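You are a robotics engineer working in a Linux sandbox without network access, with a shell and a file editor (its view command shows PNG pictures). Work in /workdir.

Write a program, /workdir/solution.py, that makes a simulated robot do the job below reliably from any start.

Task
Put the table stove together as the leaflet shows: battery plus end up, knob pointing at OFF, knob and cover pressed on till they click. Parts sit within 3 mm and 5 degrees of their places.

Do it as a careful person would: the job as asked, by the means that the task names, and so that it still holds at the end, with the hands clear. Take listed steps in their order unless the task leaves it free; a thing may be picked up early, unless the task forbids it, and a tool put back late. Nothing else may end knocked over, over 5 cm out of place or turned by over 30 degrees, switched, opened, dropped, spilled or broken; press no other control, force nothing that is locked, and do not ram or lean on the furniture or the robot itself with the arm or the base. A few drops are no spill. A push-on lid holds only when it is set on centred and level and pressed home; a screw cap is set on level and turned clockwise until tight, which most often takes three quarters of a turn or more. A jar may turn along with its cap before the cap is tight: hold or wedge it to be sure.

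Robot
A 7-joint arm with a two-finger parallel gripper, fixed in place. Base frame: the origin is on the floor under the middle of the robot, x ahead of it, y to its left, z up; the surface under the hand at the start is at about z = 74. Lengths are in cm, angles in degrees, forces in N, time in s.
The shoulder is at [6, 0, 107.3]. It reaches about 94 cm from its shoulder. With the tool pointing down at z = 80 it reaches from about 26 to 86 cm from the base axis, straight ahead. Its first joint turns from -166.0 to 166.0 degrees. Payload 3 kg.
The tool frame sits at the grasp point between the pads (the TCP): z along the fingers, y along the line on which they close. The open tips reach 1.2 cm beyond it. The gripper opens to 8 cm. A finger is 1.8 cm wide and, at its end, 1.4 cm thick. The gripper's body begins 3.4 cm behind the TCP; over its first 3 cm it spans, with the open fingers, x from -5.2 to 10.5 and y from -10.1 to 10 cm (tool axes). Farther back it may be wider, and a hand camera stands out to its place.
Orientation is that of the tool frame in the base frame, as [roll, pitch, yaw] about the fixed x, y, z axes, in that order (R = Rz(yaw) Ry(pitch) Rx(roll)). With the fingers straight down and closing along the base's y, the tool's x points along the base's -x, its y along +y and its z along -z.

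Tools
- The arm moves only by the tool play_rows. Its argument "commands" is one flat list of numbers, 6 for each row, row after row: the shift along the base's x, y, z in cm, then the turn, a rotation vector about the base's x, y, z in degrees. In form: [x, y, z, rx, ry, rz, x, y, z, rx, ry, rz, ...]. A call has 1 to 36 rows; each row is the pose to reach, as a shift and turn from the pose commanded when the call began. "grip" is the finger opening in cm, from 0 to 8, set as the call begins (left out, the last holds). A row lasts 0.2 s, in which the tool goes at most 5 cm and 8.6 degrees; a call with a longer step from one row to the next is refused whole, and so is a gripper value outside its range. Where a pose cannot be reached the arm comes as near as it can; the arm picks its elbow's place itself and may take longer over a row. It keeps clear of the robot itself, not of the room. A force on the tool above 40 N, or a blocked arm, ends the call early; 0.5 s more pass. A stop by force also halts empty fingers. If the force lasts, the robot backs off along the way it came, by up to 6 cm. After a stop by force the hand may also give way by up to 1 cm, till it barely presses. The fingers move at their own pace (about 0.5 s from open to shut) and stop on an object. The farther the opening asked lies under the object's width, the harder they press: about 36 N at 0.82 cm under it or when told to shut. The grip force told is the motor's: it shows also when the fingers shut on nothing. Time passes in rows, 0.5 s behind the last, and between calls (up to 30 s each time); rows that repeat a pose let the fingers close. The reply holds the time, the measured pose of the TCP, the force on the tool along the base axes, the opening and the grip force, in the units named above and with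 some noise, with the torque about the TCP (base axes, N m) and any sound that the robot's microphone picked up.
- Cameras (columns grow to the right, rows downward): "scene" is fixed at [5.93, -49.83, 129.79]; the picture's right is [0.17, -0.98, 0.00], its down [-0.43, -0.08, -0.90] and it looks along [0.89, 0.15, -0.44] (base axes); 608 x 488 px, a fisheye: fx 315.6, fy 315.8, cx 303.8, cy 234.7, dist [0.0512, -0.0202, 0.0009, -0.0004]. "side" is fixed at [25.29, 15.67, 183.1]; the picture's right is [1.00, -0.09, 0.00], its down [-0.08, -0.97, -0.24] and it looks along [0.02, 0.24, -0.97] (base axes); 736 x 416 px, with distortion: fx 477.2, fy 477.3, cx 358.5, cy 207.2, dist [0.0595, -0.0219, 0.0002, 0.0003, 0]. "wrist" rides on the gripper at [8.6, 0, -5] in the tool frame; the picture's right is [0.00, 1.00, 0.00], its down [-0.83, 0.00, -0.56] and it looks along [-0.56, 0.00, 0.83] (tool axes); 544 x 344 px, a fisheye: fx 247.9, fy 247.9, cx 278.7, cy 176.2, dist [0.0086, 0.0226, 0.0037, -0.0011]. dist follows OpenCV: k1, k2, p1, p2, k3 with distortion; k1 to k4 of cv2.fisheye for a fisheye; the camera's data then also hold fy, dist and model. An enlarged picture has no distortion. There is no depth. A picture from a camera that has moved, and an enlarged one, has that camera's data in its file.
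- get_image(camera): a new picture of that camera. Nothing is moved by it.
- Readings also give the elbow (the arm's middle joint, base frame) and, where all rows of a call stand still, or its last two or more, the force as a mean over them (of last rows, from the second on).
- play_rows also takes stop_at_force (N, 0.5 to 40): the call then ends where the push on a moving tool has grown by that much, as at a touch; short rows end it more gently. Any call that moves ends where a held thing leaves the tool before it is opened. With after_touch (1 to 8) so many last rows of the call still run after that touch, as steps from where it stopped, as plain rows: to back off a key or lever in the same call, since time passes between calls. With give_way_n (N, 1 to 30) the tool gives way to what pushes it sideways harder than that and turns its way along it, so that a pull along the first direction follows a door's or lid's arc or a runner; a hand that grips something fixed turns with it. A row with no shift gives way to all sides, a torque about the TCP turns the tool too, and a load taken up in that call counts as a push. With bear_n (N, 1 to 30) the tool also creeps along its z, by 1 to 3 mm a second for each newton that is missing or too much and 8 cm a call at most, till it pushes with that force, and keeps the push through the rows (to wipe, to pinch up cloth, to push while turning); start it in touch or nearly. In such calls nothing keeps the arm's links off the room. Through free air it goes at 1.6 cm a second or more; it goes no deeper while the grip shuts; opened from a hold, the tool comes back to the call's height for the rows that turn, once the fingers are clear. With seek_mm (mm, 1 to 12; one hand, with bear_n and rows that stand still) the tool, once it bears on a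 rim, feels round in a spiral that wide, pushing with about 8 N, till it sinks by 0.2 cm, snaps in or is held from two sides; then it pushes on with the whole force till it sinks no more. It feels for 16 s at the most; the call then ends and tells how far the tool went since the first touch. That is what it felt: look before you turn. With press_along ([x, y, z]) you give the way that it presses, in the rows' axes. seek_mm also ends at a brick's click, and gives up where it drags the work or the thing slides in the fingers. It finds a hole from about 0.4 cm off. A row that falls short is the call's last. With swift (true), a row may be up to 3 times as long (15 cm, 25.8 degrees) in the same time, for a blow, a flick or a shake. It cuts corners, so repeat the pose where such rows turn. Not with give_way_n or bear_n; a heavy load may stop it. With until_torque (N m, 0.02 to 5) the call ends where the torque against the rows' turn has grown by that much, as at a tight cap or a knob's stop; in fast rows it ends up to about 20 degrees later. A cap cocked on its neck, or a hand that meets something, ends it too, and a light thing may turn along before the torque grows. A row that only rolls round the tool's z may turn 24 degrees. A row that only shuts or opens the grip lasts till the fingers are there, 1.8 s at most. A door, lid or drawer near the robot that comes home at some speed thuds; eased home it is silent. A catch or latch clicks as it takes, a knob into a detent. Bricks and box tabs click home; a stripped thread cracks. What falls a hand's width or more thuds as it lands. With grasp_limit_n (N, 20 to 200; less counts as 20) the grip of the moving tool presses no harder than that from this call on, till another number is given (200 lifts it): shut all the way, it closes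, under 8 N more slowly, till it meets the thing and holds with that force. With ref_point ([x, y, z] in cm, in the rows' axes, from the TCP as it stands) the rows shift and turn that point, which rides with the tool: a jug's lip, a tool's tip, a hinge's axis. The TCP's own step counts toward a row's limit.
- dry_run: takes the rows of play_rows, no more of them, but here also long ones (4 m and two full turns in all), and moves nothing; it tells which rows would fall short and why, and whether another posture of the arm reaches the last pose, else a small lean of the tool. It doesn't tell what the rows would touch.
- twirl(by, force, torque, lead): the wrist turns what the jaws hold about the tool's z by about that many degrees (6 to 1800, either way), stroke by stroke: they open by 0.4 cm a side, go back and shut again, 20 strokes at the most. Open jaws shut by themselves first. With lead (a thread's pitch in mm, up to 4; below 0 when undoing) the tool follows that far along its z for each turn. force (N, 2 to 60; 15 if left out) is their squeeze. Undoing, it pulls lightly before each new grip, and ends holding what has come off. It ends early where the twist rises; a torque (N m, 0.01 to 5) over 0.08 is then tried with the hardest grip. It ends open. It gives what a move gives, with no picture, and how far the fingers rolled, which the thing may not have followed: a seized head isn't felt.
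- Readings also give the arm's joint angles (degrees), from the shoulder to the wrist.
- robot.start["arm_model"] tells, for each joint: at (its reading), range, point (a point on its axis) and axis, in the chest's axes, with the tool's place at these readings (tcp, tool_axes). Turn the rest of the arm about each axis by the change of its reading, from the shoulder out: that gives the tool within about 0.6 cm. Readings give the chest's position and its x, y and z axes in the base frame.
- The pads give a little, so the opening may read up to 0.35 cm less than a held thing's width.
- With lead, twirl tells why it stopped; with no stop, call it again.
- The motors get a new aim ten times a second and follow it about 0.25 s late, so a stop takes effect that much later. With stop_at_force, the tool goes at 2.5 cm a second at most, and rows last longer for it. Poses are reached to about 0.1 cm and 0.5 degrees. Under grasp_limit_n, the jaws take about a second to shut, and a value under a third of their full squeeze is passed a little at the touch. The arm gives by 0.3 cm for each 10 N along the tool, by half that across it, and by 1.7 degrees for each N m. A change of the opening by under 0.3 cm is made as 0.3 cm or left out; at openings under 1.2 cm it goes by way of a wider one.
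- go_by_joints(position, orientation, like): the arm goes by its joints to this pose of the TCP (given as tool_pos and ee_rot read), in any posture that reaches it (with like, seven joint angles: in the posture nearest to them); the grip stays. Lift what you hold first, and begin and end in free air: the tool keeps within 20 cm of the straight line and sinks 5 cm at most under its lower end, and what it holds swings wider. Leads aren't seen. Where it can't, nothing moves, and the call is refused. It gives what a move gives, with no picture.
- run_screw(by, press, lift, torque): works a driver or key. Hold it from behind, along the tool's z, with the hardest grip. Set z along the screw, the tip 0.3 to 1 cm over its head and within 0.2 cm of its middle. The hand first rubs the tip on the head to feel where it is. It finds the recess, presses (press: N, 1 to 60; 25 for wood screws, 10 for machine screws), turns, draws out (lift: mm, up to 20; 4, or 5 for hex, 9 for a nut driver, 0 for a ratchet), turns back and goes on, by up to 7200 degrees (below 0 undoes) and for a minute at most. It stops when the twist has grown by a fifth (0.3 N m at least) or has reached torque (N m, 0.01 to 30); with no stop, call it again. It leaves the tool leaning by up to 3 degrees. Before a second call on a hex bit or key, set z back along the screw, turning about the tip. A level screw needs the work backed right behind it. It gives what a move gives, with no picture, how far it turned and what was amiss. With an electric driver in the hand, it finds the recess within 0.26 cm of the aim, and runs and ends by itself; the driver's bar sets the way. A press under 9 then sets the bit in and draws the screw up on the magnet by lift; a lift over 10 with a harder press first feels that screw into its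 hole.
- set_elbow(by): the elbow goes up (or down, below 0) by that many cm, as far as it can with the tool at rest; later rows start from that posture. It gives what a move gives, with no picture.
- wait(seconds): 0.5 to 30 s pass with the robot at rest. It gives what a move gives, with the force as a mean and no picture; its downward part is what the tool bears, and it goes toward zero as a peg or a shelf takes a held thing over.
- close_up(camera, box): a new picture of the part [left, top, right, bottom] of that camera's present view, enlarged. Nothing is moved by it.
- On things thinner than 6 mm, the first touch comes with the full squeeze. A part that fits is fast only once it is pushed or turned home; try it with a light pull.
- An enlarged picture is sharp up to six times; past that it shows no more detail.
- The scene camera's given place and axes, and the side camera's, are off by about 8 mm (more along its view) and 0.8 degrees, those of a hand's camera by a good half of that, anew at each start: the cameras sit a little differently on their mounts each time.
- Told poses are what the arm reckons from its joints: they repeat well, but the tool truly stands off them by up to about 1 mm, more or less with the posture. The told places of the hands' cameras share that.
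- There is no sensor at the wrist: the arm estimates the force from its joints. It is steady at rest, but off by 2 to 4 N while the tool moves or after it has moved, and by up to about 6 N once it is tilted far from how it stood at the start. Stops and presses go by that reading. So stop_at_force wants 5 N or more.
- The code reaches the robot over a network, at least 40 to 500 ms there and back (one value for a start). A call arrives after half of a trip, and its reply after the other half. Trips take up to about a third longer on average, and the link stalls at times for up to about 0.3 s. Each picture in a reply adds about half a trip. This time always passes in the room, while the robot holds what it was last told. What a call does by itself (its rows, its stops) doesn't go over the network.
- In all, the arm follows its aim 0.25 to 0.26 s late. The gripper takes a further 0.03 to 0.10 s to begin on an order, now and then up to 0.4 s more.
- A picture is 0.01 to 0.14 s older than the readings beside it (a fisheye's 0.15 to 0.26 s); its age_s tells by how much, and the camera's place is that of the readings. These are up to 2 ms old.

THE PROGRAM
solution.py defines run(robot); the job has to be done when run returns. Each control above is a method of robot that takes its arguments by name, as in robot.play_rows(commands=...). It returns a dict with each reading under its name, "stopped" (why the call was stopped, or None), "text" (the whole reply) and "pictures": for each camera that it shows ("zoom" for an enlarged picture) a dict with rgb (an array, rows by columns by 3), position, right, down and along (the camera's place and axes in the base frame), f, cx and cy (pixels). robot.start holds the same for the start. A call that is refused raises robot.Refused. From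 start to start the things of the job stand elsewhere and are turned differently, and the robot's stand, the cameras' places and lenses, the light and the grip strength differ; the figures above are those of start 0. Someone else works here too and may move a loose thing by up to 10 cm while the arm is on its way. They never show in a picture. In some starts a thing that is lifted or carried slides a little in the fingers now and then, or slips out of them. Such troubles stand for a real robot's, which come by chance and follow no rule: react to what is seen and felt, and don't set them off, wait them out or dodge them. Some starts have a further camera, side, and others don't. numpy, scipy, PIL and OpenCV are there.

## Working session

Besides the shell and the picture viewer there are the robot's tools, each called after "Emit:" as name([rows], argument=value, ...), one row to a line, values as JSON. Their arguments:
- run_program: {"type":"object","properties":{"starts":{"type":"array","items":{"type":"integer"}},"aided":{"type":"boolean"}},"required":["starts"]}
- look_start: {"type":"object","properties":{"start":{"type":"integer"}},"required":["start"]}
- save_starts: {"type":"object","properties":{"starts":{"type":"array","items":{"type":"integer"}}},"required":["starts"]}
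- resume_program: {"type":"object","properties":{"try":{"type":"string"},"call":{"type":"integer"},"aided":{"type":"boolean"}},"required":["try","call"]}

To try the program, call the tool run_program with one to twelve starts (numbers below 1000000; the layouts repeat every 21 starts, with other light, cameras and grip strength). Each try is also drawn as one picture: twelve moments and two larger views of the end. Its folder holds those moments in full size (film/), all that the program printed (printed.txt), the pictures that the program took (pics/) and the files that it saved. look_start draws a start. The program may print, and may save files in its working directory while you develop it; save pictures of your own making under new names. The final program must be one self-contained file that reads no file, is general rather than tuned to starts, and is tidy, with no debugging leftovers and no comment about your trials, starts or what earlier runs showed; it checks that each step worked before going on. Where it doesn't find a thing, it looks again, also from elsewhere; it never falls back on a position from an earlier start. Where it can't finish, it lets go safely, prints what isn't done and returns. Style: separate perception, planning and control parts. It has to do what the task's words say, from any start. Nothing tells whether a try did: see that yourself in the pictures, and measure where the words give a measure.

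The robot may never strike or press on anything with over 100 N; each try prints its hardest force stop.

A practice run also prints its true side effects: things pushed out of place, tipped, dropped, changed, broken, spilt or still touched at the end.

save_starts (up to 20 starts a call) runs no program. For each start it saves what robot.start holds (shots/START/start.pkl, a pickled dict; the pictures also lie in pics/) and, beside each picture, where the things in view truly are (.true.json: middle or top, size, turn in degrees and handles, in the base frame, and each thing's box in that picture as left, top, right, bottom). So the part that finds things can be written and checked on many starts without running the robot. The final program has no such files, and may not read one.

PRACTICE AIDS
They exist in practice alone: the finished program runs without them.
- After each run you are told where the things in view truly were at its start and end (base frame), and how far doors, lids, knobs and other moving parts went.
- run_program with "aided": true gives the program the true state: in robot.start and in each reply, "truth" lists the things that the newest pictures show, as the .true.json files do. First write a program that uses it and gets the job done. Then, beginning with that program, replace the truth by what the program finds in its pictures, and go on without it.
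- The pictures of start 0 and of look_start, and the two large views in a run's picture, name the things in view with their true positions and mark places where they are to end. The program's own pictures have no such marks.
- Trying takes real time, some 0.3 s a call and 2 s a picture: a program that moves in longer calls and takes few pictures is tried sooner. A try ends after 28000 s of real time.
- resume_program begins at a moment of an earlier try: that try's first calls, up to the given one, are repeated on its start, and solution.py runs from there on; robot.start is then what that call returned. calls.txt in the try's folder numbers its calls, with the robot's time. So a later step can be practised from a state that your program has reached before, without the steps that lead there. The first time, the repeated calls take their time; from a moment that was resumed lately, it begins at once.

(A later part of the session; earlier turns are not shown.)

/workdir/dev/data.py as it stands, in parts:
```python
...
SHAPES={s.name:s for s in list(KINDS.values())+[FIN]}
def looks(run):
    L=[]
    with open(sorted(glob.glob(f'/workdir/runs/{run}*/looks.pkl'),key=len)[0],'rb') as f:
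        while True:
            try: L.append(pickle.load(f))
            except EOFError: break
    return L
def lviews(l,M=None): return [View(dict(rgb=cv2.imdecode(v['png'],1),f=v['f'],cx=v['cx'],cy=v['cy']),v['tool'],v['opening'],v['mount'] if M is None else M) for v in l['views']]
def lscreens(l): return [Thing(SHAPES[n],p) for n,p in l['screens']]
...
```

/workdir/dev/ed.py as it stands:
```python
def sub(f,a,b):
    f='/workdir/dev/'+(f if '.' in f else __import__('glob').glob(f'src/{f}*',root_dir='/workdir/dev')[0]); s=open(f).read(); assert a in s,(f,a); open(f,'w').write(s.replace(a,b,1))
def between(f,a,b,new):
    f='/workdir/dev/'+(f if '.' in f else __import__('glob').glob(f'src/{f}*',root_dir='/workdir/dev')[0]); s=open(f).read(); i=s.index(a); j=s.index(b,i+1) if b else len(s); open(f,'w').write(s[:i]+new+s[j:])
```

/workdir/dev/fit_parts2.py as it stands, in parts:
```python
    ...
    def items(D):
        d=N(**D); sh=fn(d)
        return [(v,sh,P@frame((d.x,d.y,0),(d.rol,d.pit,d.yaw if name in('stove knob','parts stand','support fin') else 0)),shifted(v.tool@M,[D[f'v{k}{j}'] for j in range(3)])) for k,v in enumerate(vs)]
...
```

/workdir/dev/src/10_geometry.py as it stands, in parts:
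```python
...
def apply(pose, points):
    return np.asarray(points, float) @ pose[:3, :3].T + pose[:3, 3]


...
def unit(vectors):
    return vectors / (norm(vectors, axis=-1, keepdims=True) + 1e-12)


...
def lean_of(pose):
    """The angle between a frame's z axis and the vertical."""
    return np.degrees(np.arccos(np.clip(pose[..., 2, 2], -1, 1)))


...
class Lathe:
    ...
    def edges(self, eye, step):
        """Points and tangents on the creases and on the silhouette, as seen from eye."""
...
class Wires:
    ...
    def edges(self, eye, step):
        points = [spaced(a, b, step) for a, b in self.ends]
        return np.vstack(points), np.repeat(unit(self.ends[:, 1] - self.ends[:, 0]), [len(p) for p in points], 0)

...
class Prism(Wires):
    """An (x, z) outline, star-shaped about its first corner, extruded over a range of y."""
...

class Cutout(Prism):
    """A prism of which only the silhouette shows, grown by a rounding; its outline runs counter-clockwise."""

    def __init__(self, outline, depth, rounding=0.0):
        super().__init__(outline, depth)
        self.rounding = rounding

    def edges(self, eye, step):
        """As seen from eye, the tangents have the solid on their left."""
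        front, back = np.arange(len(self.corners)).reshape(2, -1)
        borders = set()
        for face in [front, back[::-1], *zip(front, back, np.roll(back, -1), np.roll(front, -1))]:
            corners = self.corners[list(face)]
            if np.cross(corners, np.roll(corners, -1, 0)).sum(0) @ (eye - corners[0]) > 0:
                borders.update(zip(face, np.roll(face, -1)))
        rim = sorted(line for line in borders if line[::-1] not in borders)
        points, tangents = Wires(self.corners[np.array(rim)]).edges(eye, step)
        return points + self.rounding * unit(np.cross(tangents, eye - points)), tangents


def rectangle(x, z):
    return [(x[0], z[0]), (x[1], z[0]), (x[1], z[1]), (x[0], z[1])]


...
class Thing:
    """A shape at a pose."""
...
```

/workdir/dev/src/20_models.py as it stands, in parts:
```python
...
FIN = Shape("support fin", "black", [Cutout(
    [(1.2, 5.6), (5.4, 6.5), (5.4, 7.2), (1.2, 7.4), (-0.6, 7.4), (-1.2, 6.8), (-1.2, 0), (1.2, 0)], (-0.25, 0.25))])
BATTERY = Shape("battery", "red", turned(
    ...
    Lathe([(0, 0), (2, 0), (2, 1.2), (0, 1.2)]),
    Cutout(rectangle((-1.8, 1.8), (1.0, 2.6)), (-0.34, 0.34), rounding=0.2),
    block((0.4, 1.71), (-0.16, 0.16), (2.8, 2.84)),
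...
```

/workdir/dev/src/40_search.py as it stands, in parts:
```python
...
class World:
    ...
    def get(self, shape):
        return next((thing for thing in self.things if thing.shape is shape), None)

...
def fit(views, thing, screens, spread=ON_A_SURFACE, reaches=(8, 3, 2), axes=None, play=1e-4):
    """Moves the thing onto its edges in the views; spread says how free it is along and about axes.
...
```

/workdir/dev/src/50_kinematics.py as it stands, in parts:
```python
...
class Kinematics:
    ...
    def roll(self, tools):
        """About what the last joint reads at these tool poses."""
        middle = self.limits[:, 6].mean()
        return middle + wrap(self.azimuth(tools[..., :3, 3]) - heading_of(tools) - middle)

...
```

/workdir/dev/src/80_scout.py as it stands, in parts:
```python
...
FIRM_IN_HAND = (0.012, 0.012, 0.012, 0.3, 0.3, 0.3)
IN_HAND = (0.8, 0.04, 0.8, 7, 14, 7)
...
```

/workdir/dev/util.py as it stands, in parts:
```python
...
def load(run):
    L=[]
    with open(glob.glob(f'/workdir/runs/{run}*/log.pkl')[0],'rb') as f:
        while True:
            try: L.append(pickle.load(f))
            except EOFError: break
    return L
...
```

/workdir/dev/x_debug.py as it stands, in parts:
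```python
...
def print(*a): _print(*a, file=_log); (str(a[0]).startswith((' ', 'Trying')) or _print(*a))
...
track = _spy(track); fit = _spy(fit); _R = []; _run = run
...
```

```bash
cd /workdir/dev; sed -n 95,196p src/10*.py; sed -n 225,282p src/10*.py; cat > t16.py <<'E'
from data import *
np.set_printoptions(precision=3,suppress=True,linewidth=200)
A={};K=[]
for d in sorted(glob.glob('/workdir/runs/03[457]_start*')):
    run=os.path.basename(d)
    if not os.path.exists(d+'/looks.pkl'): continue
    sn=-99
    for l in looks(run):
        if l.get('who')=='fit_base' and l['name']=='stove' and l['truth']: se=apply(l['after'],(3.5,1.3,-1.5))-l['truth']['centre']; sn=l['n']
        if l.get('who')=='look_in_hand' and l['fn']=='fit' and l['n']-sn<7 and l['r']>.45 and l['truth'] and 'fin' not in l['name']:
            e=Thing(SHAPES[l['name']],l['after']).middle-l['truth']['centre']-se; T=l['views'][0]['tool']; x=unit(T[:3,0]*(1,1,0)); A.setdefault(l['name'],[]).append([e@x,e@T[:3,1],e[2],l['truth']['tilt'],l['r']]); K.append(dict(l,run=run,se=se))
for k,o in A.items(): o=np.array(o); print(k,len(o),o.mean(0),o.std(0))
pickle.dump(K,open('/workdir/tmp/parts.pkl','wb'))
E
python t16.py
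```

```text
        self.at = np.array(at, float)
        self.sides = np.roll(self.corners, -1, 0) - self.corners
        self.normals = unit(self.sides[:, ::-1] * (1, -1))

    def edges(self, eye, step):
        """Points and tangents on the creases and on the silhouette, as seen from eye."""
        eye = eye - self.at
        points, tangents = [], []
        for i, (radius, height) in enumerate(self.corners):
            before, after = self.normals[i - 1], self.normals[i]
            if radius == 0:
                continue
            ring, radial = circle(radius, height, step)
            if before @ after > 0.88:
                sight = np.stack([((eye - ring) * radial).sum(1), eye[2] - ring[:, 2]], 1)
                rim = (sight @ before) * (sight @ after) < 0
                ring, radial = ring[rim], radial[rim]
            points.append(ring)
            tangents.append(radial[:, [1, 0, 2]] * (-1, 1, 0))
            needed = after @ (radius, height - eye[2])
            offered = after[0] * norm(eye[:2])
            if abs(needed) < abs(offered):
                for sign in (-1, 1):
                    out = heading_vector(bearing(eye) + sign * np.degrees(np.arccos(needed / offered)))
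                    start = out * radius + Z * height
                    along = out * self.sides[i, 0] + Z * self.sides[i, 1]
                    points.append(spaced(start, start + along, step))
                    tangents.append(np.tile(unit(along), (len(points[-1]), 1)))
        return np.vstack(points) + self.at, np.vstack(tangents)

    def hides(self, points, eye):
        """Which of the points this solid hides from eye."""
        start, ray = points - self.at, unit(eye - points)
        (x, y, z), (dx, dy, dz) = start.T[:, :, None], ray.T[:, :, None]
        across, up = self.normals.T
        rest = (self.normals * self.corners).sum(1) - up * z
        a = across ** 2 * (dx * dx + dy * dy) - (up * dz) ** 2 + 1e-12
        b = across ** 2 * (x * dx + y * dy) + rest * up * dz
        square = b * b - a * (across ** 2 * (x * x + y * y) - rest ** 2)
        hidden = np.zeros(len(points), bool)
        for sign in (-1, 1):
            way = (sign * np.sqrt(np.maximum(square, 0)) - b) / a
            dr = np.hypot(x + way * dx, y + way * dy) - self.corners[:, 0]
            dh = z + way * dz - self.corners[:, 1]
            share = (dr * self.sides[:, 0] + dh * self.sides[:, 1]) / (self.sides ** 2).sum(1)
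            on_face = (abs(dr * across + dh * up) < 1e-4) & (share >= 0) & (share <= 1)
            hidden |= (on_face & (way > 0.02)).any(1)
        return hidden

    def skin(self, step):
        rings = [self.corners] + [spaced(c, c + s, step) for c, s in zip(self.corners, self.sides)
                                  if norm(s) > step]
        return np.vstack([circle(r, h, step)[0] for r, h in np.vstack(rings) if r > 0]) + self.at


class Wires:
    """Straight lines, each given by its two ends."""

    def __init__(self, ends):
        self.ends = np.array(ends, float)

    def edges(self, eye, step):
        points = [spaced(a, b, step) for a, b in self.ends]
        return np.vstack(points), np.repeat(unit(self.ends[:, 1] - self.ends[:, 0]), [len(p) for p in points], 0)

    def hides(self, points, eye):
        return np.zeros(len(points), bool)

    def skin(self, step):
        return np.vstack([spaced(a, b, step) for a, b in self.ends])


class Prism(Wires):
    """An (x, z) outline, star-shaped about its first corner, extruded over a range of y."""

    def __init__(self, outline, depth, pose=np.eye(4)):
        count = len(outline)
        self.corners = apply(pose, [(x, y, z) for y in depth for x, z in outline])
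        lines, faces = [], []
        for i in range(count):
            j = (i + 1) % count
            lines += [(i, j), (i + count, j + count), (i, i + count)]
            faces += [(i, j, j + count), (i, j + count, i + count)]
            if 0 < i < count - 1:
                faces += [(0, i, j), (count, i + count, j + count)]
        super().__init__(self.corners[np.array(lines)])
        self.faces = self.corners[np.array(faces)]

    def hides(self, points, eye):
        faces = self.faces - eye
        shares = (points - eye) @ np.linalg.inv(faces[abs(np.linalg.det(faces)) > 1e-9])
        behind = (shares.sum(2) - 1) * norm(points - eye, axis=1) > 0.02
        return (behind & (shares.min(2) >= 0)).any(0)

    def skin(self, step):
        points = [self.corners, super().skin(step)]
        for a, b, c in self.faces:
            for start in spaced(a, b, step):
                points.append(spaced(start, start + (c - b) * norm(start - a) / norm(b - a), step))
        return np.vstack(points)


class Shape:
    """Some solids in a common frame; those listed as plain hide things but show no edges."""

    def __init__(self, name, colour, solids, plain=()):
        self.name, self.colour = name, colour
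        self.solids, self.plain = list(solids), list(plain)

    def hides(self, points, eye):
        hidden = np.zeros(len(points), bool)
        for solid in self.solids + self.plain:
            hidden[~hidden] = solid.hides(points[~hidden], eye)
        return hidden

    def edges(self, eye, step):
        """Points and tangents of the edges that can be seen from eye."""
        points, tangents = (np.vstack(part) for part in zip(*(solid.edges(eye, step) for solid in self.solids)))
        seen = ~self.hides(points, eye)
        return points[seen], tangents[seen]

    @lru_cache(maxsize=None)
    def sketch(self, eye):
        """A few edge points, their tangents and a few points of the face, for a quick search."""
        eye, face = np.array(eye), self.skin(self.reach / 5)
        points, tangents = self.edges(eye, self.reach / 20)
        return thinned(points, 90), thinned(tangents, 90), thinned(face[~self.hides(face, eye)], 23)

    @lru_cache(maxsize=None)
    def skin(self, step):
        return np.vstack([solid.skin(step) for solid in self.solids + self.plain])

    @cached_property
    def hull(self):
        return self.skin(0.3)[ConvexHull(self.skin(0.3)).vertices]

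    @cached_property
    def middle(self):
        return (self.skin(2.0).min(0) + self.skin(2.0).max(0)) / 2

    @cached_property
    def reach(self):
        """The radius of a ball about the middle that holds the shape."""
        return norm(self.skin(2.0) - self.middle, axis=1).max()


@dataclass(eq=False)
class Thing:
    """A shape at a pose."""

    shape: Shape
    pose: np.ndarray

    @property
    def middle(self):
        return apply(self.pose, self.shape.middle)

    def skin(self, step):
        return apply(self.pose, self.shape.skin(step))

igniter 38 [-0.044 -0.003 -0.026  0.026  0.648] [0.055 0.04  0.035 0.16  0.046]
flame probe 38 [-0.053  0.005 -0.02   0.     0.631] [0.058 0.039 0.038 0.    0.061]
burner head 38 [ 0.011 -0.005 -0.005  0.     0.816] [0.042 0.042 0.03  0.    0.036]
drip pan 36 [0.024 0.002 0.022 0.    0.782] [0.041 0.037 0.034 0.    0.038]
flame ring 38 [ 0.022 -0.006  0.006  0.     0.785] [0.041 0.047 0.03  0.    0.04 ]
centre cap 36 [0.007 0.007 0.006 0.139 0.607] [0.059 0.036 0.045 0.346 0.061]
battery 34 [ 0.043 -0.005  0.015  0.029  0.751] [0.044 0.034 0.033 0.169 0.038]
battery cover 36 [ 0.039 -0.006  0.007  0.056  0.688] [0.048 0.039 0.032 0.229 0.058]
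knob 35 [ 0.015 -0.002  0.02   0.057  0.726] [0.043 0.039 0.043 0.232 0.058]
```

```bash
cd /workdir/dev; python - <<'E'
from ed import *
between('10','class Cutout','    def edges(self, eye, step):\n        """As seen','''class Cutout(Prism):
    """A plate with rounded edges, of which only the silhouette shows; its outline runs counter-clockwise."""

    def __init__(self, outline, thickness, rounding):
        after = unit(np.roll(outline, -1, 0) - outline)[:, ::-1] * (-1, 1)
        before = np.roll(after, 1, 0)
        core = outline + rounding * (before + after) / (1 + (before * after).sum(1, keepdims=True))
        super().__init__(core, (rounding - thickness / 2, thickness / 2 - rounding))
        self.rounding, self.body = rounding, Prism(outline, (-thickness / 2, thickness / 2))

    def skin(self, step):
        return self.body.skin(step)

''')
sub('20','(-1.2, 0), (1.2, 0)], (-0.25, 0.25))])','(-1.2, 0), (1.2, 0)], 0.5, 0.05)])')
sub('20','Cutout(rectangle((-1.8, 1.8), (1.0, 2.6)), (-0.34, 0.34), rounding=0.2)','Cutout(rectangle((-2, 2), (0.8, 2.8)), 1.08, 0.2)')
E
cat > t17.py <<'E'
from data import *
np.set_printoptions(precision=2,suppress=True,linewidth=200)
A=pickle.load(open('/workdir/tmp/fins.pkl','rb')); O=[]; k=int(sys.argv[1])
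for l in A[k::2]:
    if l['se'] is None: continue
    V=lviews(l); S=lscreens(l); T=V[0].tool; x=unit(T[:3,0]*(1,1,0)); o=[]
    a=Thing(FIN,l['before']); ra=fit(V,a,S,FIRM_IN_HAND,(9,4,2),T); b=Thing(FIN,l['before']); rb=track(V,b,S,IN_HAND,T)
    for t,r in ((a,ra),(b,rb)):
        e=t.middle-l['truth']['centre']-l['se']; o+=[r,e@x,lean_of(t.pose)-l['truth']['tilt']]
    O.append(o)
    if abs(o[4])>.12 or abs(o[5])>1 or rb-ra>.1: print(l['run'],l['n'],np.array(o))
O=np.array(O); print(np.median(O,0),O.std(0))
E
python t17.py 0 > /tmp/a.txt & python t17.py 1; wait; cat /tmp/a.txt
```

```text
034_start61 480 [ 0.65  0.1   0.26  0.91 -0.01  0.26]
035_start46 414 [ 0.72 -0.14 -1.92  0.87 -0.05  0.43]
035_start50 432 [ 0.77 -0.22 -1.93  0.84  0.    1.55]
037_start52 469 [ 0.03 -0.18 -4.85  0.8  -0.02 -0.64]
037_start55 559 [ 0.64  0.23 -8.64  0.81  0.02 -1.64]
037_start55 569 [ 0.83 -0.05 -1.75  0.79  0.04 -1.56]
037_start55 693 [ 0.67  0.06 -5.71  0.78 -0.05 -1.77]
[ 0.83 -0.06  0.28  0.83 -0.    0.31] [0.11 0.07 1.37 0.06 0.04 0.51]
034_start61 547 [ 0.8  -0.12 -0.75  0.79  0.12  3.2 ]
035_start43 446 [ 0.16 -0.2  -1.88  0.91 -0.06 -0.01]
035_start49 278 [ 0.19 -0.03 -1.71  0.77 -0.02 -0.44]
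035_start50 454 [ 0.81 -0.1  -1.85  0.81 -0.02 -1.09]
037_start52 354 [0.72 0.1  0.3  0.88 0.08 0.55]
037_start52 475 [ 0.77 -0.13 -1.86  0.78  0.08  1.42]
037_start52 673 [ 0.05 -0.23 -1.89  0.88 -0.09  0.37]
037_start55 431 [0.58 0.02 0.85 0.54 0.01 1.34]
037_start55 553 [ 0.63  0.26 -8.65  0.67  0.3  -6.26]
037_start55 562 [ 0.81 -0.11 -1.84  0.79  0.   -1.17]
037_start55 575 [ 0.76 -0.05 -1.83  0.7   0.15  0.02]
[ 0.81 -0.07  0.23  0.83 -0.    0.23] [0.14 0.07 1.18 0.06 0.06 0.89]
```

```bash
cd /workdir; cat dev/x_opt.py; wc -l dev/src/*.py; cat dev/src/90_job.py
```

```text
_RESUME = ('037_start52', 464, 2)
_play = Arm.play; _k = []
def play(s, poses, **o):
    if o.get('stop_at_force') == 7 and not _k: _k.append(0); _show(s)
    r = _play(s, poses, **o)
    if _k: _k.append(0); _show(s)
    if len(_k) > 5: raise SystemError
    return r
def _show(s):
    c = _J[0].scout.camera; p = s.world.held
    v, = c.take(c.box_round(p.skin(1.0), 1.2)); _overlay([v], p, []); cv2.imwrite(f'k{len(_k)}.png', v.bytes[..., ::-1]); print('  K', p.middle, _truth(p)[1], Rotation.from_matrix(s.tool[:3,:3]).as_euler('xyz', degrees=True))
Arm.play = play
    19 dev/src/00_head.py
   302 dev/src/10_geometry.py
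   148 dev/src/20_models.py
   172 dev/src/30_vision.py
   441 dev/src/40_search.py
    95 dev/src/45_camera.py
    73 dev/src/50_kinematics.py
   174 dev/src/55_steps.py
   302 dev/src/60_planner.py
   122 dev/src/70_arm.py
   314 dev/src/80_scout.py
   262 dev/src/90_job.py
  2424 total
# ======================================================================================
# The job
# ======================================================================================

ATTEMPTS = 14
TOUCH, PUSH = 7, 26
BESIDE_A_SLOT = [(0, 0.14), (0, -0.14), (0.14, 0), (-0.14, 0), (0, 0.28), (0, -0.28), (0, 0)]
SURELY_SEATED, SEATED = (0.2, 3.2), (0.27, 4.2)


class Job:
    def __init__(self, robot):
        self.world = World()
        self.arm = Arm(robot, self.world)
        self.planner = Planner(Kinematics(robot.start), self.world)
        self.scout = Scout(self.arm, Camera(robot, self.arm), self.planner, self.world)
        self.fitted = {}
        self.pressed = set()

    def grip(self):
        """How the held part is held."""
        return Grip(inverse(self.world.held.pose) @ self.arm.tool, self.arm.opening + 0.1, 0)

    def reach_for(self, part, grip, opening):
        """Brings the open fingers round a part, looking at it from above and again from there."""
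        arm, scout = self.arm, self.scout

        def goal(height):
            tool = part.pose @ grip.approach
            return shifted(tool, way_out(tool) * height)

        self.planner.shunned.append(goal(0))
        scout.travel(goal(HOVER))
        arm.set_fingers(opening)
        scout.check_surroundings(part)
        scout.look_at(part)
        spare = 0.16 * grip.shallow
        arm.close_in(goal(HOVER), goal(spare))
        scout.look_at(part)
        if not is_near(arm.tool, goal(spare), 0.2, 3):
            arm.close_in(goal(spare))
        if grip.shallow and arm.lower(0.7, 5, 0.06):
            arm.ease(0.05)

    def drag(self, part):
        """Draws a part that the open fingers cannot get round to where there is more room."""
        arm = self.arm
        try:
            start, end = self.planner.dragging(part)
            self.scout.travel(raised(start, HOVER))
            self.scout.check_surroundings(part)
            self.scout.look_at(part)
            arm.set_fingers(0)
            self.planner.shunned.append(start)
            arm.close_in(raised(start, HOVER), raised(start, 0.4))
            arm.lower(0.9, 5, 0.06)
            pressing = raised(arm.aim, -0.2)
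            arm.follow([pressing, shifted(pressing, (end - start)[:3, 3])], 0.4, 2, stop_at_force=20)
            arm.withdraw(HOVER)
        finally:
            self.world.doubt(part)

    def pick(self, part, grip, pose, opening):
        arm, part.pose = self.arm, pose
        try:
            self.reach_for(part, grip, opening)
            arm.set_fingers(0)
            if arm.opening < 0.06 or abs(arm.opening + 0.1 - grip.width) > 0.45:
                arm.set_fingers(opening)
                raise Setback(f"the fingers missed the {part.shape.name}")
        except Setback:
            if not self.world.doubtful:
                self.world.doubt(part)
            raise
        self.planner.shunned.pop()
        part.pose = part.pose @ grip.approach @ inverse(grip.tool)
        part.pose = shifted(part.pose, arm.tool[:3, 1] * (inverse(part.pose @ grip.tool) @ arm.tool)[1, 3])
        self.world.held = part
        self.pressed.discard(part)
        arm.go([raised(arm.aim, 1.8)], 0.5)

    def release(self, opening):
        self.world.held = None
        self.arm.ease()
        self.arm.set_fingers(opening)
        self.arm.withdraw(HOVER)

    def set_down(self, goal, opening):
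        """Lowers the held part onto the table and lets go of it."""
        arm, part = self.arm, self.world.held
        self.scout.travel(raised(goal, HOVER))
        self.scout.check_surroundings(part)
        arm.lower((arm.aim - goal)[2, 3] + 0.1, 5, 0.2)
        self.release(opening)

    def unload(self):
        """Sets the held part down on a free place, however it hangs in the fingers."""
        self.set_down(self.planner.unloading(self.world.held, self.arm.aim), spread_for(self.arm.opening, 1.0))

    def sink(self, gap, landing):
        """Lowers the held part into its seat, which gap() tells the way to; tells whether it got well in."""
        arm, step = self.arm, landing.step
        end, enough = landing.short or -0.7, landing.short + (0.45 if step.clicks else 0.22)
        touched = arm.lower(gap() - end, TOUCH, max(0.13, step.depth / 20))
        if touched and gap() > enough:
            touched = arm.lower(gap() - end, TOUCH + 3)
        rim, above = max(step.depth - 0.25, enough), raised(arm.aim, 0.45)
        for beside in BESIDE_A_SLOT if step.shape is FIN else ():
            if touched and gap() > rim:
                way = [raised(arm.aim, 0.45), shifted(above, landing.pose[:3, :2] @ beside)]
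                arm.follow(way, 0.5, rest=2)
                touched = arm.lower(gap() - end, TOUCH + 1)
        if touched and gap() > rim:
            arm.feel_in()
        for force, entered in ((13, -1), (16, -1), (21, 0.4), (PUSH, 0.4)):
            if touched and enough < gap() < step.depth - entered:
                touched = arm.lower(gap() - end, force)
        return gap() < max(step.depth - 0.4, 0.25) and (touched or landing.short > 0)

    def insert(self, part, landing):
        """Brings the held part over a seat, lines it up by sight and lowers it home."""
        arm, scout, step = self.arm, self.scout, landing.step
        base = self.world.get(step.base)
        seat = inverse(base.pose) @ landing.pose

        def goal(height):
            return raised(base.pose @ seat @ self.grip().tool, height)

        def gap():
            return (part.pose - base.pose @ seat)[2, 3]

        scout.travel(goal(step.depth + 1.8))
        for _ in range(2):
            scout.look_at_seat(step)
            if not scout.look_in_hand() or not is_near(arm.tool, goal(gap()), 1.5, 8):
                raise Setback(f"the {part.shape.name} has shifted in the fingers")
            arm.close_in(goal(gap()), goal(step.depth + 0.45))
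        arm.sounds = ""
        if not self.sink(gap, landing):
            self.planner.shunned.append(goal(landing.short))
            raise Setback(f"the {part.shape.name} did not find its seat")
        if step.clicks:
            arm.lower(1.3, PUSH, 0.06)
            if "snap" in arm.sounds or "click" in arm.sounds:
                self.pressed.add(part)
        self.release(landing.opening)
        part.pose = base.pose @ seat

    def put(self, part, step):
        """Takes the held part to its seat, or elsewhere if it has to be gripped anew."""
        landing = self.scout.look_in_hand() and self.planner.landing(part, self.grip(), step)
        if not landing:
            self.unload()
        elif landing.step:
            self.insert(part, landing)
        else:
            self.set_down(landing.pose @ self.grip().tool, landing.opening)
        if not landing or landing.step is not step:
            self.world.doubt(part)

    def press(self, part, step):
        """Presses a part home with the shut fingers; tells whether it went all the way down."""
        arm, stove = self.arm, self.world.get(STOVE)
        height = max((part.pose - self.planner.seat(step))[2, 3], 0) + 0.6
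        top = apply(self.planner.seat(step), Z * part.shape.hull[:, 2].max())
        goal = inverse(stove.pose) @ self.planner.touching(part, [top])
        self.scout.travel(raised(stove.pose @ goal, HOVER))
        self.scout.look_at_seat(step)
        arm.set_fingers(0)
        arm.close_in(raised(stove.pose @ goal, HOVER), raised(stove.pose @ goal, height))
        touched = arm.lower(height + 0.5, TOUCH) and arm.lower(height + 0.7, PUSH, 0.06)
        home = touched and abs((arm.tool - stove.pose @ goal)[2, 3]) < 0.3
        arm.withdraw(HOVER)
        arm.set_fingers(8)
        return home

    def within(self, limits, part, step):
        return np.less(offset_from(part, self.planner.seat(step)), limits).all()

    def sits(self, part, step, smooth):
        """Checks that a part is on its seat, and presses it home if it is of that kind.

        One look is enough only for a steady part that went in smoothly.
        """
        if self.within(SEATED, part, step) and part not in self.scout.measured:
            glance = smooth and not step.topples and self.scout.look_on_seat(part)
            if not (glance and self.within(SURELY_SEATED, part, step)):
                self.scout.find_again(part)
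        miss = (part.pose - self.planner.seat(step))[:3, 3]
        centred = norm(miss[:2]) < 0.4 and self.within((step.depth, 8), part, step)
        proud = miss[2] > 0.14 and part not in self.pressed
        if step.pressed and centred and (proud or not self.is_home(part, step)):
            if self.press(part, step):
                self.pressed.add(part)
            self.scout.find_again(part)
        return self.is_home(part, step)

    def is_home(self, part, step):
        return self.within(SEATED, part, step) and (part in self.pressed or not step.clicks)

    def complete(self, step, part):
        """Works on one step till its part is seen to sit on its seat; tells whether that went smoothly."""
        self.planner.forget_setbacks()
        smooth = True
        for _ in range(ATTEMPTS):
            try:
                self.scout.clear_doubts()
                if not self.world.held:
                    if self.sits(part, step, smooth):
                        self.fitted[step] = part
                        return smooth
                    grasp = self.planner.grasp(part, step)
                    if not grasp:
                        self.drag(part)
                        raise Setback(f"the {part.shape.name} had to be drawn into the open")
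                    self.pick(part, *grasp)
                self.scout.measured.discard(part)
                self.put(part, step)
            except Setback as setback:
                print(f"Trying again: {setback}.")
                smooth = False
                with suppress(Setback):
                    self.arm.withdraw(np.clip(TABLE + 20 - self.arm.aim[2, 3], 0, 4))
        raise Impasse(f"the {part.shape.name} could not be fitted")

    def review(self):
        """Looks again at the fitted parts that a knock can topple, and sets them right if need be."""
        standing = {step: part for step, part in self.fitted.items() if step.topples}
        seen = self.scout.look_over(list(standing.values())) if standing else []
        for step, part in standing.items():
            if not (part in seen and self.within(SURELY_SEATED, part, step)):
                self.world.doubt(self.fitted.pop(step))
                self.complete(step, part)

    def assemble(self):
        self.scout.survey()
        for step in STEPS:
            spare = self.world.without(*self.fitted.values())
            smooth = self.complete(step, next(thing for thing in spare if thing.shape is step.shape))
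            if not smooth or step is STEPS[-1]:
                self.review()

    def leave(self):
        """Lets go of what is held and takes the hand up and away."""
        try:
            if self.world.held:
                self.unload()
        except Setback:
            self.arm.lower(self.arm.aim[2, 3] - TABLE - 2, 5, 0.3)
            self.release(8)
        self.arm.rise_to(TABLE + 24)


def run(robot):
    job = Job(robot)
    try:
        job.assemble()
        print("The stove is put together.")
    except (Setback, Impasse, robot.Refused) as reason:
        missing = ", ".join(step.shape.name for step in STEPS if step not in job.fitted)
        print(f"Not finished: {reason}. Not fitted: {missing}.")
    job.leave()
```

```bash
cd /workdir; cat dev/src/80_scout.py dev/src/70_arm.py
```

```text
# ======================================================================================
# Looking round: perception that needs the arm to move
# ======================================================================================

UPRIGHT = np.eye(4)
LOOSE_PARTS = (PAN, RING, BATTERY, CAP, COVER, KNOB, HEAD, PROBE, IGNITER)

# The likeness under which a thing is surely gone, from which it is where it was expected, from
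# which it counts as found anew, and from which it needs no second look.
GONE, THERE, FOUND, SURE = 0.16, 0.28, 0.4, 0.56

# How far a thing may be off, along and about the axes of the tool or of its place.
FIRM_IN_HAND = (0.012, 0.012, 0.012, 0.3, 0.3, 0.3)
IN_HAND = (0.8, 0.04, 0.8, 7, 14, 7)
SWUNG_IN_HAND = (2.0, 0.04, 2.0, 3, 80, 4)
ON_SEAT = (0.06, 0.06, 0.8, 4, 4, 8)
ASKEW_ON_SEAT = (0.06, 0.06, 1.8, 15, 15, 20)
NUDGED = (1.5, 1.5, 0.15, 0.15, 0.15, 4)


class Scout:
    """Finds the things and keeps the world up to date."""

    def __init__(self, arm, camera, planner, world):
        self.arm, self.camera, self.planner, self.world = arm, camera, planner, world
        self.kinematics = planner.kinematics
        self.measured, self.leads = set(), {}

    def mind_posture(self):
        """Brings an elbow that has swung aside back up, and unwinds an arm that has wound itself up."""
        arm = self.arm
        if arm.swivel > 35:
            arm.raise_elbow()
        if arm.swivel > 70:
            arm.rise_to(TABLE + 30)
            goal = self.planner.hub(arm.tool, TABLE + 34)
            arm.change_posture(goal, self.kinematics.solve([goal])[0][0])

    def travel(self, goal):
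        """Goes to a pose, or to above it where tall things are near; a held part goes slowly."""
        self.mind_posture()
        way = self.planner.route(self.arm.aim, goal, self.arm.opening)
        try:
            self.arm.go(way, **({"stop_at_force": 10} if self.world.held else {}))
        except Setback:
            self.planner.wary |= bool(self.world.held)
            raise

    def stand_at(self, azimuth, radius):
        """Goes high over everything to a place from which the camera looks outward."""
        goal = tool_pose(self.kinematics.place(azimuth, radius, TABLE + 38), azimuth)
        middle = (self.arm.aim + goal)[:3, 3] / 2
        bow = heading_vector(self.kinematics.azimuth(middle)) * max(radius - self.kinematics.radius(middle), 0)
        self.arm.go(self.planner.crossing(self.arm.aim, goal, TABLE + 31, bow))

    def find_stove(self, radius):
        ahead = self.kinematics.azimuth(self.arm.tool[:3, 3])
        for swing in (0, -25, 25, -50, 50, -70, 70):
            self.stand_at(ahead + swing, radius)
            view, = self.camera.take(self.camera.whole)
            places = self.kinematics.place(ahead + swing, 55, TABLE + PLATE) + lattice(*[span(42, 0.3)] * 2, [0])
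            for _, base in hunt([view], BURNER_BASE, [UPRIGHT], places, 0.3, self.world)[:2]:
                turns, everywhere = spun(STOVE, UPRIGHT, 0.6), np.ones_like(view.rgb[..., 0])
                for _, pose in sweep(view, STOVE, turns, base.pose[None, :3, 3], 0.5, view.directions, everywhere):
                    stove = Thing(STOVE, pose)
                    if fit([view], stove, [], (1, 1, 0.5, 0.5, 0.5, 2)) > 0.5:
                        return stove
        raise Setback("the stove is nowhere to be seen")

    def panorama(self, radius):
        """Wide and sharp views of the whole table, and the stove; the camera's place is measured on the way."""
        camera, wide, sharp = self.camera, [], []
        stove = self.find_stove(radius)
        in_camera, tool = inverse(self.arm.tool @ camera.mount) @ stove.pose, self.arm.tool
        for azimuth in self.kinematics.azimuth(stove.middle) + np.linspace(-52, 48, 6):
            self.stand_at(azimuth, radius)
            whole, *halves = camera.take(camera.whole, camera.box(0, -19, 21.5), camera.box(0, 12, 18.5))
            wide, sharp = wide + [whole], sharp + halves
        pad_view = overlaid(wide)
        for _ in range(2):
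            mount = mount_from_pads(pad_view)
            for view in [pad_view, *wide, *sharp]:
                view.set_mount(mount)
        pose = tool @ mount @ in_camera
        stove.pose = frame((*pose[:2, 3], TABLE + PLATE), Z * bearing(pose[:3, 0]))
        for reaches in ((14, 8), (4, 2)):
            camera.mount = calibrate(pad_view, wide + sharp, stove, reaches)
        return wide, sharp, stove

    def survey(self):
        """Finds the table and all things on it; those that don't show clearly are noted as doubtful."""
        world = self.world
        for radius in (36.0, 41.0, 32.0):
            wide, sharp, stove = self.panorama(radius)
            if fit(wide + sharp, stove, []) > 0.55:
                break
        else:
            raise Setback("the pictures of the stove do not agree")
        world.table = table = find_table(wide, self.kinematics.shoulder)
        world.things.append(stove)
        stand = self.enter(wide, STAND, spun(STAND, UPRIGHT, 0.6), table.places(0.6, 6), 0.6)
        world.things += [Thing(FIN, stand.pose @ holder) for holder in HOLDERS]
        facing = spun(LEAFLET, UPRIGHT, 1.2, bearing(table.pose[:3, 0]) - 90, 40)
        self.enter(wide, LEAFLET, facing, table.places(1.0, 8), 1.0)
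        for shape in LOOSE_PARTS:
            rests = [UPRIGHT] if is_round(shape) else spun(shape, UPRIGHT, 0.6)
            self.enter(sharp + wide if shape is PAN else sharp, shape, rests, world.vacant(table.places(0.2)), 0.2)

    def enter(self, views, shape, rests, places, step):
        """Adds the best match for a shape to the world, and keeps the places of close rivals as leads."""
        found = hunt(views, shape, rests, places, step, self.world)
        worth, thing = found[0] if found else (0.0, Thing(shape, self.world.table.pose))
        self.world.things.append(thing)
        self.leads[thing] = [other.pose[:3, 3] for promise, other in found[1:4] if promise > 0.6 * worth]
        if worth < FOUND:
            self.world.doubt(thing)
        return thing

    def expect(self, thing, likeness, least=THERE):
        if likeness < least:
            self.world.doubt(thing)
            raise Setback(f"the {thing.shape.name} is not where it was")

    def look_at(self, part):
        """Measures a resting part from where the hand is."""
        views = self.camera.take(self.camera.box_round(part.skin(1.0), 1.2))
        spin = 0.01 if is_round(part.shape) and abs(part.pose[2, 2]) > 0.99 else 12
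        play, expected = (1.2, 1.2, 0.04, 0.1, 0.1, spin), part.pose
        likeness = track(views, part, self.world.certain(part).things, play, frame(part.middle))
        part.pose = part.pose if likeness >= THERE else expected
        self.expect(part, likeness)

    def look_in_hand(self):
        """Measures the held part, which counts as unmoved unless the picture clearly says otherwise.

        Tells whether it could be made out.
        """
        part, tool = self.world.held, self.arm.tool
        screens = self.world.certain(part).things
        for margin, play, least in ((1.2, IN_HAND, FOUND), (3.0, SWUNG_IN_HAND, THERE)):
            views = self.camera.take(self.camera.box_round(part.skin(1.0), margin))
            unmoved, moved = replace(part), replace(part)
            likeness, pose = fit(views, unmoved, screens, FIRM_IN_HAND, (9, 4, 2), tool), unmoved.pose
            if (better := track(views, moved, screens, play, tool)) > likeness + 0.12:
                likeness, pose = better, moved.pose
            if likeness > least:
                part.pose = pose
                return True
        return False

    def fit_base(self, base, views, centre):
        """Fits the stove or the stand so that it is most exact at centre; returns its likeness."""
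        trial = replace(base)
        likeness = track(views, trial, self.world.certain().without(base), NUDGED, frame(centre))
        if likeness >= THERE:
            self.world.move(base, trial.pose)
        return likeness

    def look_at_seat(self, step):
        base, camera = self.world.get(step.base), self.camera
        centre = apply(base.pose, (*step.seat[:2, 3], 1))
        self.expect(base, self.fit_base(base, camera.take(camera.whole, camera.box_round(centre, 5.5)), centre))

    def look_on_seat(self, part):
        """Measures a part that was just put on the stove; tells whether it shows there."""
        stove, camera = self.world.get(STOVE), self.camera
        views = camera.take(camera.box_round(part.skin(1.0), 2.0), camera.whole)
        self.expect(stove, self.fit_base(stove, views, part.pose[:3, 3]))
        return track(views[:1], part, self.world.certain(part).things, ON_SEAT) > THERE

    def neighbours(self, views, part):
        """Yields the things round a part that should show well in the views."""
        for thing in self.world.certain(part).things:
            if norm((thing.middle - part.middle)[:2]) < thing.shape.reach + 14:
                shares = [sighting.share for sighting in sightings_of(views, thing, self.world.without(thing))]
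                if max(shares, default=0) > (0.7 if thing.shape in TIPS else 0.25):
                    yield thing

    def check_surroundings(self, part):
        """Makes sure that the things which show round a part are still where they were."""
        views, world = self.camera.take(self.camera.whole), self.world
        for thing in self.neighbours(views, part):
            if thing not in [*self.measured, *world.riders(world.get(STOVE))]:
                self.expect(thing, fit(views, replace(thing), world.without(thing)), GONE)

    def check_knocks(self, views, part):
        """Measures anew what a falling part may have shifted or tipped."""
        for thing in self.neighbours(views, part):
            if thing.shape in (STOVE, STAND):
                likeness = self.fit_base(thing, views, thing.middle)
            elif thing.shape is FIN:
                trial = replace(thing)
                likeness = track(views, trial, self.world.certain(part, thing).things, ASKEW_ON_SEAT)
                thing.pose = trial.pose if likeness > FOUND else thing.pose
            else:
                continue
            if thing not in self.measured:
                self.expect(thing, likeness, GONE)

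    def views_of(self, points, distance, margin, earlier=()):
        """Views of some points from two sides, other than those of the earlier views."""
        views = []
        if not self.world.held and self.arm.opening < 7.5:
            self.travel(self.arm.aim)
            self.arm.set_fingers(8)
        for _ in range(2):
            self.travel(self.planner.view_point(thinned(points, 60), distance, self.camera.mount, [*earlier, *views]))
            views += self.camera.take(self.camera.box_round(points, margin))
        return views

    def close_views(self, part, earlier=()):
        """Views of a part from two sides, to which the base that carries it is fitted too."""
        views = self.views_of(part.skin(1.0), 14 + 1.5 * part.shape.reach, 2.0, earlier)
        for base in self.world.certain().things:
            if base.shape in (STOVE, STAND) and lies_over(base, part.middle):
                self.fit_base(base, views, part.middle)
        return views

    def look_over(self, parts):
        """Measures several parts on the stove in the same views; returns those that show."""
        skin = np.vstack([part.skin(1.0) for part in parts])
        try:
            views = self.views_of(skin, 26, 1.0)
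        except Setback:
            return []
        self.fit_base(self.world.get(STOVE), views, skin.mean(0))
        return [part for part in parts if track(views, part, self.world.without(part), ON_SEAT) > FOUND]

    def areas_round(self, thing, step):
        """Yields twice the places round where a thing was, then round its leads, then all over the table."""
        table, last = self.world.table, thing.pose[:3, 3]
        places, spots = table.places(step), sorted(table.places(20, 16), key=lambda spot: norm(spot - last))
        for spot in [last, last, *self.leads.pop(thing, []), *spots]:
            near = places[norm((places - spot)[:, :2], axis=1) < 14.5]
            if len(near) and self.kinematics.radius(spot) < 98:
                yield near

    def find_base(self, base):
        """Finds the stove, the stand or the leaflet after it has been pushed along the table."""
        others, rest, views = self.world.certain(base), frame(turn=Z * bearing(base.pose[:3, 0])), []
        for places in self.areas_round(base, 0.5):
            places[:, 2] = TABLE + PLATE * (base.shape is STOVE)
            views = self.views_of(apply(shifted(rest, places.mean(0)), base.shape.skin(2.0)), 42, 10, views)
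            found = hunt(views, base.shape, spun(base.shape, rest, 0.5, 0, 45), places, 0.5, others)
            for _, thing in found[:3]:
                change = thing.pose @ inverse(base.pose)
                riders = [Thing(part.shape, change @ part.pose) for part in self.world.riders(base)]
                if fit(views, thing, others.things + riders) > FOUND:
                    return thing.pose
        return None

    def on_seats(self, views, part, reach):
        """Yields (likeness, thing) for a part that sits, well or badly, on each free seat within reach of it."""
        others = self.world.certain(part).things
        for step in self.planner.free_seats(part, reach):
            thing = Thing(step.shape, self.planner.seat(step))
            track(views, thing, others, np.multiply(ASKEW_ON_SEAT, (1, 1, 1, 1, 1, 0.05 if is_round(part.shape) else 1)))
            yield fit(views, thing, others, (0.15, 0.15, 0.2, 3, 3, 3), (4, 2)), thing

    def find_on_seat(self, part):
        """Finds a part that sits on a seat close to where it was."""
        for step in self.planner.free_seats(part, 2.5)[:1]:
            views = self.close_views(Thing(step.shape, self.planner.seat(step)))
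            for likeness, thing in best_first(self.on_seats(views, part, 2.5)):
                if likeness > FOUND:
                    return thing.pose
        return None

    def examine(self, part, thing, guesses):
        """Looks closely at what may be the part, if need be from four sides. Returns (credit, thing)."""
        views, worth = [], FOUND
        while len(views) < 4 and GONE < worth < SURE:
            views += self.close_views(thing, views)
            near = thing.middle + lattice(*[span(2, 0.25)] * 2, [0])
            worth, thing = find_part(views, part.shape, near, [thing.pose, *guesses], self.world.certain(part))[0]
        return worth, thing

    def find_loose(self, part):
        """Finds a part wherever and however it lies."""
        views, best = [], (THERE, None)
        for places in self.areas_round(part, 0.25):
            views = self.views_of(self.world.certain().supported(places), 30, part.shape.reach / 2, views)
            self.check_knocks(views, part)
            guesses = [thing.pose for _, thing in self.on_seats(views, part, 10)]
            found, examined = find_part(views, part.shape, places, guesses, self.world.certain(part)), []
            for promise, thing in found[:6]:
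                if promise > 0.7 * best[0] and all(norm(thing.middle - spot) > 2 for spot in examined):
                    examined.append(thing.middle)
                    guesses = [other.pose for _, other in found if norm(other.middle - thing.middle) < 2][1:4]
                    worth, thing = self.examine(part, thing, guesses)
                    best = (worth, thing.pose) if worth > best[0] else best
                if best[0] >= SURE:
                    break
            if best[0] > FOUND:
                break
        return best[1]

    def find_again(self, thing):
        self.world.doubt(thing)
        pose = self.find_on_seat(thing) if thing.shape in TIPS else self.find_base(thing)
        if pose is None and thing.shape in TIPS:
            pose = self.find_loose(thing)
        if pose is None:
            raise Impasse(f"the {thing.shape.name} is nowhere to be seen")
        self.world.move(thing, pose)
        self.world.doubtful.remove(thing)
        self.measured.add(thing)

    def clear_doubts(self):
        """Finds the doubtful things: the large ones first, and of equal ones the last that was missed."""
        while self.world.doubtful:
            self.find_again(max(reversed(self.world.doubtful), key=lambda thing: thing.shape.reach))


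# ======================================================================================
# Control: moving the arm and working the fingers
# ======================================================================================

GIVE = 0.03  # cm that the arm yields for each newton


def subdivided(poses, shift, turn):
    """The poses after the first, with more between them so that no step is longer than given."""
    steps = []
    for start, end in zip(poses, poses[1:]):
        count = int(max(norm(end[:3, 3] - start[:3, 3]) / shift, norm(turn_between(start, end)) / turn)) + 1
        steps += [blend(start, end, (i + 1) / count) for i in range(count)]
    return steps


class Arm:
    """Moves the tool through absolute poses, keeps the newest readings and minds the held part."""

    def __init__(self, robot, world):
        self.robot, self.world = robot, world
        self.sounds = ""
        self.note(robot.start)
        self.aim = self.tool

    def note(self, reply):
        tool = frame(reply["tool_pos"])
        tool[:3, :3] = Rotation.from_euler("xyz", reply["ee_rot"], degrees=True).as_matrix()
        if self.world.held:
            self.world.held.pose = tool @ inverse(self.tool) @ self.world.held.pose
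        self.tool, self.opening, self.force = tool, reply["gripper_width"], np.array(reply["force"])
        self.swivel = abs(reply["joint angles"][2])
        self.sounds += str(reply.get("heard") or "")

    def check_hold(self):
        if self.world.held and self.opening < 0.06:
            raise Setback(f"the {self.world.lose().shape.name} slipped out of the fingers")

    def play(self, poses, **options):
        """One call of rows. Returns why it was stopped, or None."""
        rows = [[*(pose[:3, 3] - self.aim[:3, 3]), *turn_between(self.aim, pose)] for pose in poses]
        reply = self.robot.play_rows(commands=np.round(rows, 4).ravel().tolist(), **options)
        self.note(reply)
        stopped = reply["stopped"]
        if stopped and "row's line" in stopped:
            self.aim = self.stop_on([self.aim, *poses])
        else:
            self.aim = self.tool if stopped or "bear_n" in options else poses[-1]
        self.check_hold()
        return stopped

    def stop_on(self, path):
        """The commanded pose after a stop: on the path, as far along as the tool got."""
        poses = np.array(subdivided(path, 0.04, 0.2))
        gaps = norm((poses - self.tool) * (10, 10, 10, 1), axis=(1, 2))
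        return poses[gaps.argmin()] if gaps.min() < 0.8 else self.tool

    def follow(self, poses, pace=4.0, rest=0, **options):
        rows = subdivided([self.aim, *poses], pace, 7.5)
        rows += rows[-1:] * rest
        for first in range(0, len(rows), 22):
            stopped = self.play(rows[first:first + 22], **options)
            if stopped:
                return stopped
        return None

    def go(self, poses, pace=4.0, **options):
        """Follows poses through free air."""
        stopped = self.follow(poses, pace, rest=3, **options)
        if stopped or not is_near(self.tool, poses[-1], 0.5, 2.5):
            self.aim = self.tool
            raise Setback(f"the arm did not get through ({stopped or 'it fell short'})")

    def close_in(self, *poses):
        """Goes gently through poses close by, and takes out what the tool then misses of the last."""
        self.go(poses, 0.5, stop_at_force=8)
        miss = (poses[-1] - self.tool)[:3, 3]
        if norm(miss) > 0.1:
            self.aim = shifted(self.aim, -0.6 * miss)
            self.go(poses[-1:])

    def lower(self, depth, force, pace=0.12):
        """Goes straight down by depth, or till it meets that much force; tells whether it met anything."""
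        before = self.force[2]
        stopped = self.follow([raised(self.aim, -depth)], pace, stop_at_force=force)
        return bool(stopped) or self.force[2] - before > max(0.6 * force, 6)

    def feel_in(self):
        """Lets a part that stands on the rim of its hole feel its way in."""
        self.play([self.aim] * 4, bear_n=10, seek_mm=3, press_along=[0, 0, -1])

    def ease(self, gap=0.0):
        """Takes the load off what the tool stands on."""
        self.follow([raised(self.aim, gap + GIVE * max(self.force[2] - 2, 0))], 0.3, rest=1)

    def withdraw(self, distance):
        self.follow([shifted(self.aim, way_out(self.aim) * distance)], 1.0, rest=3)

    def rise_to(self, height):
        self.follow([raised(self.aim, max(height - self.aim[2, 3], 0))], rest=3)

    def raise_elbow(self):
        self.note(self.robot.set_elbow(by=30))
        self.check_hold()

    def change_posture(self, pose, joints):
        """Goes by the joints to a pose in free air, in the posture nearest to the given one."""
        angles = Rotation.from_matrix(pose[:3, :3]).as_euler("xyz", degrees=True)
        with suppress(self.robot.Refused):
            self.note(self.robot.go_by_joints(
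                position=pose[:3, 3].tolist(), orientation=angles.tolist(), like=joints.tolist()))
        self.aim = self.tool
        self.check_hold()

    def wait(self, seconds=0.5):
        self.note(self.robot.wait(seconds=seconds))
        self.check_hold()

    def set_fingers(self, opening):
        self.play([self.aim] * 4, grip=opening)
```

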